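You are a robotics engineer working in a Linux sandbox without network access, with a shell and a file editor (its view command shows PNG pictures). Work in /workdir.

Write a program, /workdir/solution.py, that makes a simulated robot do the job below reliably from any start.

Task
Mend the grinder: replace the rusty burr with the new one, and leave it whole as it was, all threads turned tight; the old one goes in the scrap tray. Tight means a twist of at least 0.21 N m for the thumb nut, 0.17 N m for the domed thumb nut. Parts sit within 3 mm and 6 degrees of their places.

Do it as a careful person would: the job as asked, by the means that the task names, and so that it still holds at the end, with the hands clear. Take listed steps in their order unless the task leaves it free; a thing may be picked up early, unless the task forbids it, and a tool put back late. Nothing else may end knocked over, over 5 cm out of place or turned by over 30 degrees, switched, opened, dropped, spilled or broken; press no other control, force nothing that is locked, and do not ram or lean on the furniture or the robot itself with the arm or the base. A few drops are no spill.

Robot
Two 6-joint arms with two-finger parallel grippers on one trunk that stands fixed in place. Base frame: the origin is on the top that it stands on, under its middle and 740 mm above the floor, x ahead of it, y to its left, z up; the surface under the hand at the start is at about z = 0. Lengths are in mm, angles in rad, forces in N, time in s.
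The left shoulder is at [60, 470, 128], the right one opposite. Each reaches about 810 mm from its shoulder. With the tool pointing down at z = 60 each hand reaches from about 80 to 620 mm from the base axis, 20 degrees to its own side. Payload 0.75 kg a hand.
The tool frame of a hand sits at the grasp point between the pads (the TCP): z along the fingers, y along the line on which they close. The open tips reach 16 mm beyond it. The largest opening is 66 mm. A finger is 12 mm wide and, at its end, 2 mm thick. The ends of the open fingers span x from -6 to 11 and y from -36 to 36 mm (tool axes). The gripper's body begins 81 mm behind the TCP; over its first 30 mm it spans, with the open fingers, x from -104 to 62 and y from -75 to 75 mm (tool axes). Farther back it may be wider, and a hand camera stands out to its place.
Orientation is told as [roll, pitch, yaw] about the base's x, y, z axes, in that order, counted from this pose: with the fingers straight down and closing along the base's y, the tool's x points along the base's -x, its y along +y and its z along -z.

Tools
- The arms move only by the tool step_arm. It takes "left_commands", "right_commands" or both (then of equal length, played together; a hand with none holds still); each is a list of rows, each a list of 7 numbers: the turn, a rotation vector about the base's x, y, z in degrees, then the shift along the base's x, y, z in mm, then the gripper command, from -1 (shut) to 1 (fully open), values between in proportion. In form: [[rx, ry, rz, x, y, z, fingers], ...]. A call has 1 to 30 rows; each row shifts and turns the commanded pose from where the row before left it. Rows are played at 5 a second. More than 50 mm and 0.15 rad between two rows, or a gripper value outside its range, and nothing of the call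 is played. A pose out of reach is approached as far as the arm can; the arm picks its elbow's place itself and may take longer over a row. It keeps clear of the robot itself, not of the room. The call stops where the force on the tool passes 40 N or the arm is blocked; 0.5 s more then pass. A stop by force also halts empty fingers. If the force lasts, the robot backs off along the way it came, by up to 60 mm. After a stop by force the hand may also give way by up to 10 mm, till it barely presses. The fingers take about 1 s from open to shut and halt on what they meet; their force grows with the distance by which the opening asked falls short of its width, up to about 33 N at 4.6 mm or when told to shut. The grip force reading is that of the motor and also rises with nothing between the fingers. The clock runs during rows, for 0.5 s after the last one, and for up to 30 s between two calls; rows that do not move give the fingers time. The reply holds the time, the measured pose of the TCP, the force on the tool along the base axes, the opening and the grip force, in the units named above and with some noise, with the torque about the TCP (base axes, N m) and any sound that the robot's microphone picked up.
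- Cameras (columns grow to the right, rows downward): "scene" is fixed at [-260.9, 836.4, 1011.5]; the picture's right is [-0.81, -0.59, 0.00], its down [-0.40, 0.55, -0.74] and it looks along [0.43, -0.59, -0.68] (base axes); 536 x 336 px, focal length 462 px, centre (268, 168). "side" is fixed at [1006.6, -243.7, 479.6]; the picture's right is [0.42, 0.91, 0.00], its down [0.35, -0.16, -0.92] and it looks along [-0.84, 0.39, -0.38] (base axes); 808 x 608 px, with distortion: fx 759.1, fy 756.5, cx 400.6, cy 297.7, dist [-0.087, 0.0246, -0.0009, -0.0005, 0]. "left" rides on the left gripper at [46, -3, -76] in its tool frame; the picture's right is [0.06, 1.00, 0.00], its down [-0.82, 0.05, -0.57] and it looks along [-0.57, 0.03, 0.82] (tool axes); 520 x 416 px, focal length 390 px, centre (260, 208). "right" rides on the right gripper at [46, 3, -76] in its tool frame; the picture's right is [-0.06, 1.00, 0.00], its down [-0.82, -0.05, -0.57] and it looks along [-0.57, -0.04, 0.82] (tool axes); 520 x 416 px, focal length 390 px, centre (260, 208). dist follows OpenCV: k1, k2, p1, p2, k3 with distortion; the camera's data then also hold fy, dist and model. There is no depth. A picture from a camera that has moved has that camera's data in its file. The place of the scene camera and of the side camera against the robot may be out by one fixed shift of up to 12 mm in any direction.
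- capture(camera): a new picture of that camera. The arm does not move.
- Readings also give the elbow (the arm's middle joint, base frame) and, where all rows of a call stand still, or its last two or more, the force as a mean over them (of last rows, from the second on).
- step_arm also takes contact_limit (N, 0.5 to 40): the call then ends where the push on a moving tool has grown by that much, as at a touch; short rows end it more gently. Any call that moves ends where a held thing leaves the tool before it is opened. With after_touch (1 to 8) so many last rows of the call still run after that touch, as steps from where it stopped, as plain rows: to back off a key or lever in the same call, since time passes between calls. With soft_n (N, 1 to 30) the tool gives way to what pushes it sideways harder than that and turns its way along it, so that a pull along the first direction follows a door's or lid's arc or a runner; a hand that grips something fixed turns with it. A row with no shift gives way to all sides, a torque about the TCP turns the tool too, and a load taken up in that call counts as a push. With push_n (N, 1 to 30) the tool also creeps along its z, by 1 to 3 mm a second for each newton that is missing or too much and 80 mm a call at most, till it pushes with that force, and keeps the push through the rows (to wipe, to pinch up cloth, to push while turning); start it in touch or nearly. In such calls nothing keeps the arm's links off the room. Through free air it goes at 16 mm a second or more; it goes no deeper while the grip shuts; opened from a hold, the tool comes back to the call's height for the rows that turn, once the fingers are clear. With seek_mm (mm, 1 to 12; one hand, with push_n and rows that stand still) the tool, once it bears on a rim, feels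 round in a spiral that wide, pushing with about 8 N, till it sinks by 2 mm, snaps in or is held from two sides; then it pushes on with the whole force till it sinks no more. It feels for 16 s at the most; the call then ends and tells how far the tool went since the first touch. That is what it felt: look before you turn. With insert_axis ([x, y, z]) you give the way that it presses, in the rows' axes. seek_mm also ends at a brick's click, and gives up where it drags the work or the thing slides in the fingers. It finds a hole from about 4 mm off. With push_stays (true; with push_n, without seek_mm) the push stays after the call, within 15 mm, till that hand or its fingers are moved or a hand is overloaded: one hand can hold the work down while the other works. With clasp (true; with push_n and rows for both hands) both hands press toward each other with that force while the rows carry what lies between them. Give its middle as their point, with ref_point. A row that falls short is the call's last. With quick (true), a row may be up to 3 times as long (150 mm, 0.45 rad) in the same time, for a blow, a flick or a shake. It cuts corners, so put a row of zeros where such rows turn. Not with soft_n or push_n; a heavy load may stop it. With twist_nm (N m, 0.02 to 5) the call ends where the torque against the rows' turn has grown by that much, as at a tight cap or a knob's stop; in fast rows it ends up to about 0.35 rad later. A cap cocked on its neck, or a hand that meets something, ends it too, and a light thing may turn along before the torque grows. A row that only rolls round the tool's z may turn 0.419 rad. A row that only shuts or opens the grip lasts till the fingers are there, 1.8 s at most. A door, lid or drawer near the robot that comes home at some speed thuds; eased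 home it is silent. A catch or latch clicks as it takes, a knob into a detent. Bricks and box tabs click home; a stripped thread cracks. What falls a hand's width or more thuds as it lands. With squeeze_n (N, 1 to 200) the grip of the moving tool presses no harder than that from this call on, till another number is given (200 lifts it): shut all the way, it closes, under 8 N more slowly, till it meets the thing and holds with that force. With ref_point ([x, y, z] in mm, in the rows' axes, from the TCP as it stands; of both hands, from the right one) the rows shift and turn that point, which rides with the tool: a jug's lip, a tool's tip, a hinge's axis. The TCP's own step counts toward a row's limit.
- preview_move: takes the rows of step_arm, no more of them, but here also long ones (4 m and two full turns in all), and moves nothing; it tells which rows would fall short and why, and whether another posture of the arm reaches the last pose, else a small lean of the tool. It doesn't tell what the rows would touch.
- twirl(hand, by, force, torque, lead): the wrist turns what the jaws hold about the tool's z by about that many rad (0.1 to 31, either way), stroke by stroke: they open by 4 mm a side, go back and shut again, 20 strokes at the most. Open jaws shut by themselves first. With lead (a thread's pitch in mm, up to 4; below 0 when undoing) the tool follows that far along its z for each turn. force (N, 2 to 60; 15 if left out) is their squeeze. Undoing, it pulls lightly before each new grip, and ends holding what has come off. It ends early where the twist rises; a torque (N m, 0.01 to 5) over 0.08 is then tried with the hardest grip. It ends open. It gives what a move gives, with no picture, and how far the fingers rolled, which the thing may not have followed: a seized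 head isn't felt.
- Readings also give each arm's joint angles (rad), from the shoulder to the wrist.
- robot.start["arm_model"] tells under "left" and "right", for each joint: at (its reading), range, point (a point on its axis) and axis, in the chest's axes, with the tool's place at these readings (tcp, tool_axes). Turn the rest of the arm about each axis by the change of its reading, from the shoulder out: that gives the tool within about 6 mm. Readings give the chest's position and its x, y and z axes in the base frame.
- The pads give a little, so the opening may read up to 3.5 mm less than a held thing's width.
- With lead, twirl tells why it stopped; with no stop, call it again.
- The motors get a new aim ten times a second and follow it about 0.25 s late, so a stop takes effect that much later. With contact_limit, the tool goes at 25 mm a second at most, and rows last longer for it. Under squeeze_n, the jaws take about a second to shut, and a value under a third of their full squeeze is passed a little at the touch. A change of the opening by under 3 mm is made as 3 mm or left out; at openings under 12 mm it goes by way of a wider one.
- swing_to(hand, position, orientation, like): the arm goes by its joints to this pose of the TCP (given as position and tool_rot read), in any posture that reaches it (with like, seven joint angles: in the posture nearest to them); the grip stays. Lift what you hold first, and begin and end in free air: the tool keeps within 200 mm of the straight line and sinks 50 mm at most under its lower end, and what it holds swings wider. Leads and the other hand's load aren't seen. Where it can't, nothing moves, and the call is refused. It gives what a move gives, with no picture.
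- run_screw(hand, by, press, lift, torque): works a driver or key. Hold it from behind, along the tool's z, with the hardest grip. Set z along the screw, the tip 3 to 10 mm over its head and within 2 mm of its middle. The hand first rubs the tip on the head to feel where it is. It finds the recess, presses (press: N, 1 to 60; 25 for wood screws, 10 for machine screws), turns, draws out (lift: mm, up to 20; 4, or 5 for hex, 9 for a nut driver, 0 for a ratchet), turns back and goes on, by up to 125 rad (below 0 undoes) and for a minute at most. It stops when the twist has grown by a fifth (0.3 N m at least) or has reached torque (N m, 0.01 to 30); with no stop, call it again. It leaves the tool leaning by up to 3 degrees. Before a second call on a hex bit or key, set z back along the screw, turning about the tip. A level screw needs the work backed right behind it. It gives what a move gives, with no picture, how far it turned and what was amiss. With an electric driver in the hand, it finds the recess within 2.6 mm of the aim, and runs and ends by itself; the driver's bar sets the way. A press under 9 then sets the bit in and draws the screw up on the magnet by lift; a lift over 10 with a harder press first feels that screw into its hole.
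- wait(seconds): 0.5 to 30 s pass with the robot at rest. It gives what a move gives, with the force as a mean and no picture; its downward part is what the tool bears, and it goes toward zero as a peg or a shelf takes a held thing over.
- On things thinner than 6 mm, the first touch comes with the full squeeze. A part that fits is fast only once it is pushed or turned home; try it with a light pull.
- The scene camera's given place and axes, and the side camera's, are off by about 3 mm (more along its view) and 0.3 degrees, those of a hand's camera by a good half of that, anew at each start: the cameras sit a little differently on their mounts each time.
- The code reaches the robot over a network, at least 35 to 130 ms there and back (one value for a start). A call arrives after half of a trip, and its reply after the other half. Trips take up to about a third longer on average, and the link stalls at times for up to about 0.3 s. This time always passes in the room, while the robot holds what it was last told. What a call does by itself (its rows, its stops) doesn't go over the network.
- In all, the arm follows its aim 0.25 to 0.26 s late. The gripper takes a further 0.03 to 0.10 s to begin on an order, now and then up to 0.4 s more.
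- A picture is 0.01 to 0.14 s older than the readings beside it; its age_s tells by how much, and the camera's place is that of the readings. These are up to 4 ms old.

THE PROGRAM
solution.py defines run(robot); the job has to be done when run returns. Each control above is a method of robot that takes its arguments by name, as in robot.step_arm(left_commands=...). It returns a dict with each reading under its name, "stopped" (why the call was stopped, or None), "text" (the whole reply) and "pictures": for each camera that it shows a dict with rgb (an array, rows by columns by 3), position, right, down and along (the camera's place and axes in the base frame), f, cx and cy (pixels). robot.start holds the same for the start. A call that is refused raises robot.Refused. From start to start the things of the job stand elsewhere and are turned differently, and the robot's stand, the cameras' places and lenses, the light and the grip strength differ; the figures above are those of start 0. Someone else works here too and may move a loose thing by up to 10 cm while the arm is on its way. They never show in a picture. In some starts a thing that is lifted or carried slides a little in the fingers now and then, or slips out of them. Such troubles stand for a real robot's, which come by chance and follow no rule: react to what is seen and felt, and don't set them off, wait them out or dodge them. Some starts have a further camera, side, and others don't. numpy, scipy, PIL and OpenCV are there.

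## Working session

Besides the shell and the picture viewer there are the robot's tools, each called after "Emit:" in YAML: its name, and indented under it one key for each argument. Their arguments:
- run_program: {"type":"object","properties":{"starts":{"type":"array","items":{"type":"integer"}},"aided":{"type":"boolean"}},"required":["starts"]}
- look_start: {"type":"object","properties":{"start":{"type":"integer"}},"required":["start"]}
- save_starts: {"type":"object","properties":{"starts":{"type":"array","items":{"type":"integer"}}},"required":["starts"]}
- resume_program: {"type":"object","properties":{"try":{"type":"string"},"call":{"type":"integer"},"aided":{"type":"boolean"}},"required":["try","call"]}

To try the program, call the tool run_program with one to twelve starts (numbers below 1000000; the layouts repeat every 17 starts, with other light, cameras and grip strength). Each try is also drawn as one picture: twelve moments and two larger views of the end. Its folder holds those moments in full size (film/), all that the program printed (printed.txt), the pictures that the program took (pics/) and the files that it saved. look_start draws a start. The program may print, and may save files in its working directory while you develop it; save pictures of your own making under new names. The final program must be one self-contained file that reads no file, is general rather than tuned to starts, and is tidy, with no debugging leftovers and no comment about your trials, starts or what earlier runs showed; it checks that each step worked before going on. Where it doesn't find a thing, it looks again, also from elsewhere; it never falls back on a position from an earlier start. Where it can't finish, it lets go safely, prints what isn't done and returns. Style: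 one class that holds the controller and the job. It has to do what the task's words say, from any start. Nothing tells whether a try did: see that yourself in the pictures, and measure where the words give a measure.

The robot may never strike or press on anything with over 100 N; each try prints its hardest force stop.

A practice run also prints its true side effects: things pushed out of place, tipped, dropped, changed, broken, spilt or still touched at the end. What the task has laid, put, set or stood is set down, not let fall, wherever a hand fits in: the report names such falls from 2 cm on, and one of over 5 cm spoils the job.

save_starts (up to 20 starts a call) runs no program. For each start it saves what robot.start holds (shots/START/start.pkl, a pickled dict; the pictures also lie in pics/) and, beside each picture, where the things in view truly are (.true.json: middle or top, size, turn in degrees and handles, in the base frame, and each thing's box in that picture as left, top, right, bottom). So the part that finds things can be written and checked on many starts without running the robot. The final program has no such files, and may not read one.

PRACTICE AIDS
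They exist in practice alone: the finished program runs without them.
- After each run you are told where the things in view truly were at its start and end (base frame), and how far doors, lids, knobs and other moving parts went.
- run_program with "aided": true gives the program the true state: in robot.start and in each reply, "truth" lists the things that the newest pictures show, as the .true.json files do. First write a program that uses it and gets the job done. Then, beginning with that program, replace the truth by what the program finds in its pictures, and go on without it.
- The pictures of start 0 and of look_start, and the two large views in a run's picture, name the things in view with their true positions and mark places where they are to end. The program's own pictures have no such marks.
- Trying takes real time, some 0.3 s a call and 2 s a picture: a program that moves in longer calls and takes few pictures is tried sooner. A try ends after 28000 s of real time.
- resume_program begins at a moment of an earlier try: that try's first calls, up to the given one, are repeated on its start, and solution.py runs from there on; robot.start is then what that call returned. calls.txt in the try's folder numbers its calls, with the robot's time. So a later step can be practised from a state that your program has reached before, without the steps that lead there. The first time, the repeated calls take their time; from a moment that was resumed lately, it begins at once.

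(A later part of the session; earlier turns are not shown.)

Emit:
run_program:
  starts: [0,1,2,3,4,5,6,9,11,13,14,15]
  aided: true

```text
start 0: the program ran to its end; ended at 2229 s after 1135 calls; force stops 0; side effects: none; picture: runs/017_start0/film.png
truly, at the start (base frame, mm): spice grinder body middle [303.0, -10.0, 92.0], turned -91.0 degrees; new burr middle [251.0, 347.0, 25.0], turned -138.0 degrees; grinding ring middle [303.0, -10.0, 100.0], turned -91.0 degrees; grinder hopper middle [303.0, -10.0, 130.0], turned -91.0 degrees; grinder crank middle [268.0, -10.0, 172.0], turned -91.0 degrees; thumb nut middle [304.0, 54.0, 122.0], turned -91.0 degrees; thumb nut middle [302.0, -74.0, 122.0], turned -91.0 degrees; domed thumb nut middle [303.0, -10.0, 176.0], turned -89.0 degrees; rusty burr middle [303.0, -10.0, 103.0], turned -91.0 degrees; sumac scrap top [336.0, -187.0, 16.0], turned -89.0 degrees; scrap tray middle [336.0, -187.0, 22.0], turned -89.0 degrees; red t-shirt middle [361.0, 608.0, 38.0], its own corners (two of the hem, then the upper outer ends) [[361.0, 534.0, 1.0], [347.0, 607.0, 1.0], [454.0, 661.0, 1.0], [276.0, 558.0, 1.0]], the middle of its top edge [370.0, 687.0, 7.0], 19% lying open; grey work board middle [331.0, 63.0, 10.0], turned -89.0 degrees
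truly, at the end (base frame, mm): spice grinder body middle [293.0, -9.0, 92.0], turned -93.0 degrees; new burr middle [293.0, -10.0, 103.0], turned -165.0 degrees; grinding ring middle [293.0, -11.0, 100.0], turned -94.0 degrees; grinder hopper middle [293.0, -9.0, 130.0], turned -93.0 degrees; grinder crank middle [443.0, -162.0, 30.0], turned -1.0 degrees; thumb nut middle [297.0, 54.0, 122.0], turned -75.0 degrees; thumb nut middle [290.0, -73.0, 122.0], turned -74.0 degrees; domed thumb nut middle [247.0, -209.0, 23.0], turned 159.0 degrees; rusty burr middle [338.0, -182.0, 29.0], turned -111.0 degrees; sumac scrap top [335.0, -187.0, 16.0], turned -89.0 degrees; scrap tray middle [335.0, -187.0, 22.0], turned -89.0 degrees; grey work board middle [331.0, 63.0, 10.0], turned -89.0 degrees; red t-shirt middle [361.0, 608.0, 38.0], its own corners (two of the hem, then the upper outer ends) [[361.0, 534.0, 1.0], [347.0, 607.0, 1.0], [454.0, 661.0, 1.0], [276.0, 558.0, 1.0]], the middle of its top edge [370.0, 687.0, 7.0], 19% lying open; leaflet middle [605.0, 95.0, 133.0], turned -90.0 degrees
Setback (put on the new burr): the new burr won't go down
Setback (put on the hopper): the hopper won't go down
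Setback (put on the hopper): the hopper won't go down
Setback (put on the crank): no grip brings the crank to its place
HALT setbacks
END steps 13 clock 2228 calls 1135 pics 295 wall 4615 cpu 103

start 1: the program ran to its end; ended at 2403 s after 1134 calls; force stops 0; side effects: none; picture: runs/017_start1/film.png
truly, at the start (base frame, mm): spice grinder body middle [397.0, 36.0, 92.0], turned -82.0 degrees; new burr middle [211.0, 161.0, 25.0], turned 47.0 degrees; grinding ring middle [397.0, 36.0, 100.0], turned -82.0 degrees; grinder hopper middle [397.0, 36.0, 130.0], turned -82.0 degrees; grinder crank middle [362.0, 31.0, 172.0], turned -82.0 degrees; thumb nut middle [389.0, 99.0, 122.0], turned -82.0 degrees; thumb nut middle [405.0, -28.0, 122.0], turned -82.0 degrees; domed thumb nut middle [397.0, 36.0, 176.0], turned -82.0 degrees; rusty burr middle [397.0, 36.0, 103.0], turned -82.0 degrees; sumac scrap top [335.0, -170.0, 16.0], turned -90.0 degrees; scrap tray middle [335.0, -170.0, 22.0], turned -90.0 degrees; grey work board middle [335.0, 80.0, 10.0], turned -90.0 degrees; leaflet middle [605.0, 95.0, 133.0], turned -90.0 degrees
truly, at the end (base frame, mm): spice grinder body middle [383.0, 33.0, 92.0], turned -85.0 degrees; new burr middle [383.0, 34.0, 103.0], turned 66.0 degrees; grinding ring middle [383.0, 34.0, 100.0], turned -9.0 degrees; grinder hopper middle [384.0, 34.0, 130.0], turned -85.0 degrees; grinder crank middle [250.0, 2.0, 30.0], turned -151.0 degrees; thumb nut middle [377.0, 97.0, 122.0], turned -72.0 degrees; thumb nut middle [389.0, -31.0, 122.0], turned 25.0 degrees; domed thumb nut middle [286.0, 187.0, 23.0], turned -154.0 degrees; rusty burr middle [335.0, -166.0, 29.0], turned -88.0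 degrees; sumac scrap top [335.0, -170.0, 16.0], turned -90.0 degrees; grey work board middle [335.0, 80.0, 10.0], turned -90.0 degrees; scrap tray middle [335.0, -170.0, 22.0], turned -90.0 degrees; leaflet middle [605.0, 95.0, 133.0], turned -90.0 degrees; red t-shirt middle [360.0, 608.0, 38.0], its own corners (two of the hem, then the upper outer ends) [[361.0, 534.0, 1.0], [347.0, 607.0, 1.0], [454.0, 661.0, 1.0], [276.0, 558.0, 1.0]], the middle of its top edge [370.0, 687.0, 7.0], 19% lying open
Setback (put on the new burr): the new burr isn't where it was
Setback (put on the hopper): the hopper won't go down
HALT time
END steps 12 clock 2402 calls 1134 pics 241 wall 4206 cpu 88

start 2: the program ran to its end; ended at 647 s after 321 calls; force stops 0; side effects: none; picture: runs/017_start2/film.png
truly, at the start (base frame, mm): spice grinder body middle [343.0, 104.0, 92.0], turned -133.0 degrees; new burr middle [280.0, 281.0, 25.0], turned -171.0 degrees; grinding ring middle [343.0, 104.0, 100.0], turned -133.0 degrees; grinder hopper middle [343.0, 104.0, 130.0], turned -133.0 degrees; grinder crank middle [317.0, 128.0, 172.0], turned -133.0 degrees; thumb nut middle [387.0, 151.0, 122.0], turned -133.0 degrees; thumb nut middle [299.0, 57.0, 122.0], turned -133.0 degrees; domed thumb nut middle [343.0, 104.0, 176.0], turned -133.0 degrees; rusty burr middle [343.0, 104.0, 103.0], turned -133.0 degrees; sumac scrap top [313.0, -191.0, 16.0], turned -92.0 degrees; grey work board middle [321.0, 59.0, 10.0], turned -92.0 degrees; leaflet middle [605.0, 45.0, 133.0], turned -90.0 degrees; scrap tray middle [313.0, -191.0, 22.0], turned -92.0 degrees
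truly, at the end (base frame, mm): spice grinder body middle [329.0, 90.0, 92.0], turned -133.0 degrees; new burr middle [280.0, 281.0, 25.0], turned -171.0 degrees; grinding ring middle [329.0, 90.0, 100.0], turned -133.0 degrees; grinder hopper middle [329.0, 90.0, 130.0], turned -133.0 degrees; grinder crank middle [289.0, 346.0, 30.0], turned -121.0 degrees; thumb nut middle [373.0, 137.0, 122.0], turned -133.0 degrees; thumb nut middle [285.0, 44.0, 128.0], turned 48.0 degrees; domed thumb nut middle [357.0, 287.0, 23.0], turned 152.0 degrees; sumac scrap top [313.0, -191.0, 16.0], turned -92.0 degrees; grey work board middle [321.0, 59.0, 10.0], turned -92.0 degrees; scrap tray middle [313.0, -191.0, 22.0], turned -92.0 degrees; leaflet middle [605.0, 45.0, 133.0], turned -90.0 degrees
Setback (take off the second nut): stopped in row 5 (left hand): the held thing left the tool; the commanded pose is now the measured one
Setback (take off the second nut): the second nut sticks
Setback (take off the second nut): the second nut sticks
Setback (take off the second nut): the second nut sticks
HALT setbacks
END steps 3 clock 647 calls 321 pics 71 wall 1246 cpu 48

start 3: the program ran to its end; ended at 1678 s after 834 calls; force stops 0; side effects: sumac ring is still touched; picture: runs/017_start3/film.png
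truly, at the start (base frame, mm): spice grinder body middle [366.0, 74.0, 92.0], turned -75.0 degrees; new burr middle [275.0, 225.0, 25.0], turned -144.0 degrees; grinding ring middle [366.0, 74.0, 100.0], turned -75.0 degrees; grinder hopper middle [366.0, 74.0, 130.0], turned -75.0 degrees; grinder crank middle [332.0, 65.0, 172.0], turned -75.0 degrees; thumb nut middle [350.0, 136.0, 122.0], turned -75.0 degrees; thumb nut middle [383.0, 12.0, 122.0], turned -75.0 degrees; domed thumb nut middle [366.0, 74.0, 176.0], turned -75.0 degrees; rusty burr middle [366.0, 74.0, 103.0], turned -75.0 degrees; sumac scrap top [314.0, -201.0, 16.0], turned -91.0 degrees; scrap tray middle [314.0, -201.0, 22.0], turned -91.0 degrees; grey work board middle [317.0, 49.0, 10.0], turned -91.0 degrees; leaflet middle [607.0, 90.0, 133.0], turned -90.0 degrees
truly, at the end (base frame, mm): spice grinder body middle [364.0, 80.0, 92.0], turned -74.0 degrees; new burr middle [364.0, 81.0, 103.0], turned -93.0 degrees; grinding ring middle [363.0, 81.0, 103.0], turned -92.0 degrees; grinder hopper middle [210.0, 278.0, 32.0], turned -89.0 degrees; grinder crank middle [208.0, 75.0, 30.0], turned -149.0 degrees; thumb nut middle [368.0, 256.0, 21.0], turned -31.0 degrees; thumb nut middle [228.0, 161.0, 21.0], turned -56.0 degrees; domed thumb nut middle [247.0, -15.0, 23.0], turned 82.0 degrees; rusty burr middle [313.0, -197.0, 29.0], turned -115.0 degrees; sumac scrap top [314.0, -201.0, 16.0], turned -91.0 degrees; grey work board middle [316.0, 49.0, 10.0], turned -91.0 degrees; leaflet middle [607.0, 90.0, 133.0], turned -90.0 degrees; scrap tray middle [314.0, -201.0, 22.0], turned -91.0 degrees
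Setback (take off the second nut): the hand doesn't come to rest where it should
Setback (take off the second nut): the hand doesn't come to rest where it should
Setback (put on the new burr): the new burr has shifted in the fingers
Setback (put on the ring): the ring has shifted in the fingers
HALT setbacks
END steps 9 clock 1678 calls 834 pics 198 wall 3055 cpu 68

start 4: the program ran to its end; ended at 1816 s after 770 calls; force stops 0; side effects: child tee is still touched; picture: runs/017_start4/film.png
truly, at the start (base frame, mm): spice grinder body middle [366.0, 54.0, 92.0], turned -76.0 degrees; new burr middle [250.0, 315.0, 25.0], turned 59.0 degrees; grinding ring middle [366.0, 54.0, 100.0], turned -76.0 degrees; grinder hopper middle [366.0, 54.0, 130.0], turned -76.0 degrees; grinder crank middle [331.0, 45.0, 172.0], turned -76.0 degrees; thumb nut middle [350.0, 116.0, 122.0], turned -76.0 degrees; thumb nut middle [381.0, -9.0, 122.0], turned -76.0 degrees; domed thumb nut middle [366.0, 54.0, 176.0], turned -76.0 degrees; rusty burr middle [366.0, 54.0, 103.0], turned -76.0 degrees; sumac scrap top [319.0, -177.0, 16.0], turned -91.0 degrees; scrap tray middle [319.0, -177.0, 22.0], turned -91.0 degrees; grey work board middle [322.0, 73.0, 10.0], turned -91.0 degrees; leaflet middle [605.0, 95.0, 133.0], turned -90.0 degrees
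truly, at the end (base frame, mm): spice grinder body middle [363.0, 51.0, 92.0], turned -78.0 degrees; new burr middle [250.0, 315.0, 25.0], turned 59.0 degrees; grinding ring middle [257.0, 186.0, 22.0], turned -62.0 degrees; grinder hopper middle [394.0, 324.0, 32.0], turned -57.0 degrees; grinder crank middle [234.0, 77.0, 30.0], turned 178.0 degrees; thumb nut middle [370.0, 241.0, 21.0], turned -35.0 degrees; thumb nut middle [252.0, -59.0, 21.0], turned -50.0 degrees; domed thumb nut middle [211.0, -20.0, 23.0], turned 36.0 degrees; rusty burr middle [363.0, 51.0, 103.0], turned -77.0 degrees; sumac scrap top [319.0, -177.0, 16.0], turned -91.0 degrees; red t-shirt middle [358.0, 608.0, 34.0], its own corners (two of the hem, then the upper outer ends) [[361.0, 534.0, 1.0], [347.0, 607.0, 1.0], [454.0, 661.0, 1.0], [276.0, 558.0, 1.0]], the middle of its top edge [370.0, 687.0, 7.0], 19% lying open; scrap tray middle [319.0, -177.0, 22.0], turned -91.0 degrees
Setback (take off the second nut): the hand doesn't come to rest where it should
Setback (put the rusty burr in the tray): the rusty burr isn't where it was
Setback (put the rusty burr in the tray): the rusty burr isn't where it was
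Setback (put the rusty burr in the tray): the rusty burr isn't where it was
HALT setbacks
END steps 7 clock 1816 calls 770 pics 218 wall 2631 cpu 111

start 5: the program ran to its end; ended at 677 s after 318 calls; force stops 0; side effects: none; picture: runs/017_start5/film.png
truly, at the start (base frame, mm): spice grinder body middle [340.0, 92.0, 92.0], turned -95.0 degrees; new burr middle [167.0, 252.0, 19.0], turned -166.0 degrees; grinding ring middle [340.0, 92.0, 100.0], turned -95.0 degrees; grinder hopper middle [340.0, 92.0, 130.0], turned -95.0 degrees; grinder crank middle [305.0, 95.0, 172.0], turned -95.0 degrees; thumb nut middle [345.0, 156.0, 122.0], turned -95.0 degrees; thumb nut middle [335.0, 28.0, 122.0], turned -95.0 degrees; domed thumb nut middle [340.0, 92.0, 176.0], turned -93.0 degrees; rusty burr middle [340.0, 92.0, 103.0], turned -95.0 degrees; sumac scrap top [335.0, -220.0, 16.0], turned -90.0 degrees; grey work board middle [335.0, 30.0, 10.0], turned -90.0 degrees; scrap tray middle [335.0, -220.0, 22.0], turned -90.0 degrees; leaflet middle [605.0, 45.0, 133.0], turned -90.0 degrees
truly, at the end (base frame, mm): spice grinder body middle [325.0, 80.0, 92.0], turned -102.0 degrees; new burr middle [166.0, 252.0, 19.0], turned -165.0 degrees; grinding ring middle [325.0, 80.0, 100.0], turned -102.0 degrees; grinder hopper middle [324.0, 80.0, 130.0], turned -103.0 degrees; grinder crank middle [338.0, 292.0, 30.0], turned -119.0 degrees; thumb nut middle [338.0, 142.0, 122.0], turned -102.0 degrees; thumb nut middle [311.0, 17.0, 127.0], turned 102.0 degrees; domed thumb nut middle [227.0, -39.0, 23.0], turned 128.0 degrees; rusty burr middle [325.0, 80.0, 103.0], turned -102.0 degrees; sumac scrap top [335.0, -220.0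, 16.0], turned -90.0 degrees; grey work board middle [335.0, 30.0, 10.0], turned -90.0 degrees; scrap tray middle [335.0, -220.0, 22.0], turned -90.0 degrees; leaflet middle [605.0, 45.0, 133.0], turned -90.0 degrees
Setback (take off the second nut): the fingers have missed the second nut
Setback (take off the second nut): the second nut sticks
Setback (take off the second nut): the second nut sticks
Setback (take off the second nut): the second nut sticks
HALT setbacks
END steps 3 clock 677 calls 318 pics 74 wall 1157 cpu 44

start 6: the program ran to its end; ended at 1705 s after 887 calls; force stops 0; side effects: none; picture: runs/017_start6/film.png
truly, at the start (base frame, mm): spice grinder body middle [347.0, 145.0, 92.0], turned -139.0 degrees; new burr middle [180.0, 318.0, 25.0], turned -104.0 degrees; grinding ring middle [347.0, 145.0, 100.0], turned -139.0 degrees; grinder hopper middle [347.0, 145.0, 130.0], turned -139.0 degrees; grinder crank middle [324.0, 171.0, 172.0], turned -139.0 degrees; thumb nut middle [395.0, 187.0, 122.0], turned -139.0 degrees; thumb nut middle [298.0, 103.0, 122.0], turned -139.0 degrees; domed thumb nut middle [347.0, 145.0, 176.0], turned -139.0 degrees; rusty burr middle [347.0, 145.0, 103.0], turned -139.0 degrees; sumac scrap top [316.0, -155.0, 16.0], turned -91.0 degrees; scrap tray middle [316.0, -155.0, 22.0], turned -91.0 degrees; grey work board middle [321.0, 95.0, 10.0], turned -91.0 degrees; leaflet middle [605.0, 95.0, 133.0], turned -90.0 degrees; red t-shirt middle [361.0, 608.0, 38.0], its own corners (two of the hem, then the upper outer ends) [[361.0, 534.0, 1.0], [347.0, 607.0, 1.0], [454.0, 661.0, 1.0], [276.0, 558.0, 1.0]], the middle of its top edge [370.0, 687.0, 7.0], 19% lying open
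truly, at the end (base frame, mm): spice grinder body middle [332.0, 162.0, 92.0], turned -138.0 degrees; new burr middle [332.0, 162.0, 103.0], turned -92.0 degrees; grinding ring middle [332.0, 162.0, 100.0], turned -93.0 degrees; grinder hopper middle [332.0, 162.0, 130.0], turned -138.0 degrees; grinder crank middle [311.0, 190.0, 172.0], turned -143.0 degrees; thumb nut middle [380.0, 204.0, 122.0], turned -23.0 degrees; thumb nut middle [285.0, 119.0, 122.0], turned -120.0 degrees; domed thumb nut middle [332.0, 162.0, 176.0], turned -73.0 degrees; rusty burr middle [314.0, -157.0, 29.0], turned -166.0 degrees; sumac scrap top [316.0, -155.0, 16.0], turned -91.0 degrees; red t-shirt middle [361.0, 608.0, 38.0], its own corners (two of the hem, then the upper outer ends) [[361.0, 534.0, 1.0], [347.0, 607.0, 1.0], [454.0, 661.0, 1.0], [276.0, 558.0, 1.0]], the middle of its top edge [370.0, 687.0, 7.0], 19% lying open; scrap tray middle [316.0, -155.0, 22.0], turned -91.0 degrees
The grinder is mended.
END steps 18 clock 1705 calls 887 pics 221 wall 3449 cpu 93

start 9: the program ran to its end; ended at 1924 s after 963 calls; force stops 0; side effects: none; picture: runs/017_start9/film.png
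truly, at the start (base frame, mm): spice grinder body middle [298.0, 31.0, 92.0], turned -51.0 degrees; new burr middle [196.0, 327.0, 25.0], turned 6.0 degrees; grinding ring middle [298.0, 31.0, 100.0], turned -51.0 degrees; grinder hopper middle [298.0, 31.0, 130.0], turned -51.0 degrees; grinder crank middle [271.0, 9.0, 172.0], turned -51.0 degrees; thumb nut middle [258.0, 81.0, 122.0], turned -51.0 degrees; thumb nut middle [339.0, -19.0, 122.0], turned -51.0 degrees; domed thumb nut middle [298.0, 31.0, 176.0], turned -50.0 degrees; rusty burr middle [298.0, 31.0, 103.0], turned -51.0 degrees; sumac scrap top [335.0, -170.0, 16.0], turned -90.0 degrees; scrap tray middle [335.0, -170.0, 22.0], turned -90.0 degrees; grey work board middle [335.0, 80.0, 10.0], turned -90.0 degrees; leaflet middle [607.0, 106.0, 133.0], turned -90.0 degrees
truly, at the end (base frame, mm): spice grinder body middle [297.0, 21.0, 92.0], turned -56.0 degrees; new burr middle [297.0, 22.0, 103.0], turned 9.0 degrees; grinding ring middle [297.0, 22.0, 100.0], turned -57.0 degrees; grinder hopper middle [297.0, 22.0, 130.0], turned -56.0 degrees; grinder crank middle [266.0, 5.0, 172.0], turned -62.0 degrees; thumb nut middle [262.0, 75.0, 122.0], turned -36.0 degrees; thumb nut middle [333.0, -32.0, 122.0], turned 6.0 degrees; domed thumb nut middle [297.0, 21.0, 176.0], turned 2.0 degrees; rusty burr middle [339.0, -166.0, 29.0], turned -73.0 degrees; sumac scrap top [335.0, -169.0, 16.0], turned -90.0 degrees; red t-shirt middle [360.0, 608.0, 38.0], its own corners (two of the hem, then the upper outer ends) [[361.0, 534.0, 1.0], [347.0, 607.0, 1.0], [454.0, 661.0, 1.0], [276.0, 558.0, 1.0]], the middle of its top edge [370.0, 687.0, 7.0], 19% lying open; scrap tray middle [335.0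, -169.0, 22.0], turned -90.0 degrees
The grinder is mended.
END steps 18 clock 1924 calls 963 pics 235 wall 3650 cpu 81

start 11: the program ran to its end; ended at 1898 s after 942 calls; force stops 0; side effects: none; picture: runs/017_start11/film.png
truly, at the start (base frame, mm): spice grinder body middle [263.0, 46.0, 92.0], turned -94.0 degrees; new burr middle [182.0, 284.0, 25.0], turned -96.0 degrees; grinding ring middle [263.0, 46.0, 100.0], turned -94.0 degrees; grinder hopper middle [263.0, 46.0, 130.0], turned -94.0 degrees; grinder crank middle [228.0, 48.0, 172.0], turned -94.0 degrees; thumb nut middle [267.0, 110.0, 122.0], turned -94.0 degrees; thumb nut middle [259.0, -18.0, 122.0], turned -94.0 degrees; domed thumb nut middle [263.0, 46.0, 176.0], turned -93.0 degrees; rusty burr middle [263.0, 46.0, 103.0], turned -94.0 degrees; sumac scrap top [335.0, -170.0, 16.0], turned -90.0 degrees; scrap tray middle [335.0, -170.0, 22.0], turned -90.0 degrees; grey work board middle [335.0, 80.0, 10.0], turned -90.0 degrees; leaflet middle [605.0, 95.0, 133.0], turned -90.0 degrees
truly, at the end (base frame, mm): spice grinder body middle [250.0, 46.0, 92.0], turned -93.0 degrees; new burr middle [250.0, 46.0, 103.0], turned -113.0 degrees; grinding ring middle [250.0, 47.0, 100.0], turned -77.0 degrees; grinder hopper middle [250.0, 47.0, 130.0], turned -93.0 degrees; grinder crank middle [216.0, 50.0, 172.0], turned -97.0 degrees; thumb nut middle [254.0, 110.0, 122.0], turned -83.0 degrees; thumb nut middle [247.0, -18.0, 122.0], turned -83.0 degrees; domed thumb nut middle [250.0, 46.0, 176.0], turned -30.0 degrees; rusty burr middle [336.0, -169.0, 29.0], turned -105.0 degrees; sumac scrap top [335.0, -170.0, 16.0], turned -90.0 degrees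; red t-shirt middle [360.0, 608.0, 38.0], its own corners (two of the hem, then the upper outer ends) [[361.0, 534.0, 1.0], [347.0, 607.0, 1.0], [454.0, 661.0, 1.0], [276.0, 558.0, 1.0]], the middle of its top edge [370.0, 687.0, 7.0], 19% lying open; scrap tray middle [335.0, -170.0, 22.0], turned -90.0 degrees
Setback (put on the crank): the crank isn't where it was
The grinder is mended.
END steps 18 clock 1898 calls 942 pics 232 wall 3672 cpu 101

start 13: the program ran to its end; ended at 1906 s after 967 calls; force stops 0; side effects: none; picture: runs/017_start13/film.png
truly, at the start (base frame, mm): spice grinder body middle [370.0, 167.0, 92.0], turned -99.0 degrees; new burr middle [218.0, 253.0, 25.0], turned 37.0 degrees; grinding ring middle [370.0, 167.0, 100.0], turned -99.0 degrees; grinder hopper middle [370.0, 167.0, 130.0], turned -99.0 degrees; grinder crank middle [335.0, 172.0, 172.0], turned -99.0 degrees; thumb nut middle [380.0, 230.0, 122.0], turned -99.0 degrees; thumb nut middle [360.0, 103.0, 122.0], turned -99.0 degrees; domed thumb nut middle [370.0, 167.0, 176.0], turned -99.0 degrees; rusty burr middle [370.0, 167.0, 103.0], turned -99.0 degrees; sumac scrap top [315.0, -250.0, 16.0], turned -92.0 degrees; grey work board middle [323.0, 0.0, 10.0], turned -92.0 degrees; scrap tray middle [315.0, -250.0, 22.0], turned -92.0 degrees; leaflet middle [605.0, 95.0, 133.0], turned -90.0 degrees
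truly, at the end (base frame, mm): spice grinder body middle [361.0, 170.0, 92.0], turned -99.0 degrees; new burr middle [361.0, 171.0, 103.0], turned 55.0 degrees; grinding ring middle [360.0, 171.0, 100.0], turned -99.0 degrees; grinder hopper middle [361.0, 170.0, 130.0], turned -100.0 degrees; grinder crank middle [326.0, 178.0, 172.0], turned -103.0 degrees; thumb nut middle [371.0, 234.0, 122.0], turned -99.0 degrees; thumb nut middle [351.0, 107.0, 122.0], turned -87.0 degrees; domed thumb nut middle [361.0, 170.0, 176.0], turned -47.0 degrees; rusty burr middle [319.0, -243.0, 29.0], turned -88.0 degrees; sumac scrap top [315.0, -250.0, 16.0], turned -92.0 degrees; red t-shirt middle [360.0, 608.0, 38.0], its own corners (two of the hem, then the upper outer ends) [[361.0, 534.0, 1.0], [347.0, 607.0, 1.0], [454.0, 661.0, 1.0], [276.0, 558.0, 1.0]], the middle of its top edge [370.0, 687.0, 7.0], 19% lying open; scrap tray middle [315.0, -250.0, 22.0], turned -92.0 degrees
truly, parts that move: white pastry box front wall turns from 90 (shut) to 0 (open) degrees: -0 at the start, -0 to -0 on the way, -0 at the end; white pastry box right front ear turns from 90 (shut) to 0 (open) degrees: -0 at the start, -0 to -0 on the way, -0 at the end; white pastry box left front ear turns from 90 (shut) to 0 (open) degrees: -0 at the start, -0 to -0 on the way, -0 at the end; white pastry box wall top turns from 90 (shut) to 0 (open) degrees: -0 at the start, -0 to -0 on the way, -0 at the end; white pastry box inner wall turns from 90 (shut) to 0 (open) degrees: 0 at the start, 0 to 0 on the way, 0 at the end
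The grinder is mended.
END steps 18 clock 1906 calls 967 pics 229 wall 3712 cpu 78

start 14: the program ran to its end; ended at 2246 s after 1084 calls; force stops 0; side effects: none; picture: runs/017_start14/film.png
truly, at the start (base frame, mm): spice grinder body middle [350.0, 41.0, 92.0], turned -133.0 degrees; new burr middle [274.0, 341.0, 25.0], turned 43.0 degrees; grinding ring middle [350.0, 41.0, 100.0], turned -133.0 degrees; grinder hopper middle [350.0, 41.0, 130.0], turned -133.0 degrees; grinder crank middle [324.0, 65.0, 172.0], turned -133.0 degrees; thumb nut middle [393.0, 88.0, 122.0], turned -133.0 degrees; thumb nut middle [306.0, -6.0, 122.0], turned -133.0 degrees; domed thumb nut middle [350.0, 41.0, 176.0], turned -133.0 degrees; rusty burr middle [350.0, 41.0, 103.0], turned -133.0 degrees; sumac scrap top [320.0, -187.0, 16.0], turned -90.0 degrees; scrap tray middle [320.0, -187.0, 22.0], turned -90.0 degrees; grey work board middle [320.0, 63.0, 10.0], turned -90.0 degrees; leaflet middle [604.0, 96.0, 133.0], turned -89.0 degrees
truly, at the end (base frame, mm): spice grinder body middle [331.0, 51.0, 92.0], turned -133.0 degrees; new burr middle [331.0, 51.0, 103.0], turned 30.0 degrees; grinding ring middle [331.0, 51.0, 100.0], turned -104.0 degrees; grinder hopper middle [331.0, 51.0, 130.0], turned -133.0 degrees; grinder crank middle [308.0, 77.0, 172.0], turned -138.0 degrees; thumb nut middle [375.0, 97.0, 122.0], turned -107.0 degrees; thumb nut middle [288.0, 4.0, 122.0], turned -153.0 degrees; domed thumb nut middle [331.0, 51.0, 176.0], turned -88.0 degrees; rusty burr middle [322.0, -183.0, 29.0], turned -149.0 degrees; sumac scrap top [321.0, -186.0, 16.0], turned -90.0 degrees; red t-shirt middle [361.0,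 608.0, 38.0], its own corners (two of the hem, then the upper outer ends) [[361.0, 534.0, 1.0], [347.0, 607.0, 1.0], [454.0, 661.0, 1.0], [276.0, 558.0, 1.0]], the middle of its top edge [370.0, 687.0, 7.0], 19% lying open; scrap tray middle [321.0, -186.0, 22.0], turned -90.0 degrees
Setback (put on the hopper): the hopper won't go down
Setback (put on the second nut): the second nut isn't where it was
The grinder is mended.
END steps 18 clock 2246 calls 1084 pics 270 wall 4259 cpu 93

start 15: the program ran to its end; ended at 2404 s after 856 calls; force stops 0; side effects: none; picture: runs/017_start15/film.png
truly, at the start (base frame, mm): spice grinder body middle [334.0, -35.0, 92.0], turned -68.0 degrees; new burr middle [208.0, 155.0, 25.0], turned 53.0 degrees; grinding ring middle [334.0, -35.0, 100.0], turned -68.0 degrees; grinder hopper middle [334.0, -35.0, 130.0], turned -68.0 degrees; grinder crank middle [301.0, -48.0, 172.0], turned -68.0 degrees; thumb nut middle [310.0, 25.0, 122.0], turned -68.0 degrees; thumb nut middle [357.0, -94.0, 122.0], turned -68.0 degrees; domed thumb nut middle [334.0, -35.0, 176.0], turned -68.0 degrees; rusty burr middle [334.0, -35.0, 103.0], turned -68.0 degrees; sumac scrap top [328.0, -235.0, 16.0], turned -88.0 degrees; scrap tray middle [328.0, -235.0, 22.0], turned -88.0 degrees; grey work board middle [320.0, 14.0, 10.0], turned -88.0 degrees; leaflet middle [605.0, -5.0, 133.0], turned -90.0 degrees
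truly, at the end (base frame, mm): spice grinder body middle [336.0, -34.0, 92.0], turned -67.0 degrees; new burr middle [208.0, 155.0, 25.0], turned 53.0 degrees; grinding ring middle [336.0, -34.0, 100.0], turned -67.0 degrees; grinder hopper middle [336.0, -34.0, 130.0], turned -67.0 degrees; grinder crank middle [302.0, -48.0, 169.0], turned -67.0 degrees; thumb nut middle [311.0, 25.0, 122.0], turned -67.0 degrees; thumb nut middle [360.0, -93.0, 122.0], turned -67.0 degrees; domed thumb nut middle [336.0, -34.0, 178.0], turned -143.0 degrees; rusty burr middle [336.0, -34.0, 103.0], turned -67.0 degrees; sumac scrap top [328.0, -235.0, 16.0], turned -88.0 degrees; grey work board middle [320.0, 15.0, 10.0], turned -88.0 degrees; leaflet middle [605.0, -5.0, 133.0], turned -90.0 degrees; scrap tray middle [328.0, -235.0, 22.0], turned -88.0 degrees; red t-shirt middle [361.0, 508.0, 38.0], its own corners (two of the hem, then the upper outer ends) [[361.0, 434.0, 1.0], [347.0, 507.0, 1.0], [454.0, 561.0, 1.0], [276.0, 458.0, 1.0]], the middle of its top edge [370.0, 587.0, 7.0], 19% lying open
Setback (take off the domed nut): the domed nut isn't where it was
Setback (take off the crank): the crank isn't where it was
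Setback (take off the crank): can't find the crank
HALT time
END steps 2 clock 2404 calls 856 pics 370 wall 2422 cpu 247
```

```bash
cd /workdir && grep -n "SETBACK\|==== step" runs/017_start2/log.txt | cut -c1-170; grep -n "SETBACK\|==== step" runs/017_start5/log.txt | cut -c1-170
```

```text
7:   2.8 ==== step 0 call 3 wall 2 cpu 1: find the things
155: 145.6 ==== step 1 call 49 wall 238 cpu 33: take off the domed nut
253: 289.0 ==== step 2 call 116 wall 528 cpu 37: take off the crank
294: 333.5 ==== step 3 call 140 wall 577 cpu 39: take off the second nut
434: 509.1   !! SETBACK stopped in row 5 (left hand): the held thing left the tool; the commanded pose is now the measured one
480: 554.3    !! SETBACK the second nut sticks
523: 598.4    !! SETBACK the second nut sticks
579: 647.0    !! SETBACK the second nut sticks
7:   2.7 ==== step 0 call 3 wall 3 cpu 1: find the things
156: 148.4 ==== step 1 call 50 wall 235 cpu 26: take off the domed nut
258: 294.3 ==== step 2 call 118 wall 517 cpu 31: take off the crank
301: 342.4 ==== step 3 call 144 wall 567 cpu 33: take off the second nut
410: 488.1  !! SETBACK the fingers have missed the second nut
490: 583.3    !! SETBACK the second nut sticks
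539: 629.4    !! SETBACK the second nut sticks
589: 676.9    !! SETBACK the second nut sticks
```

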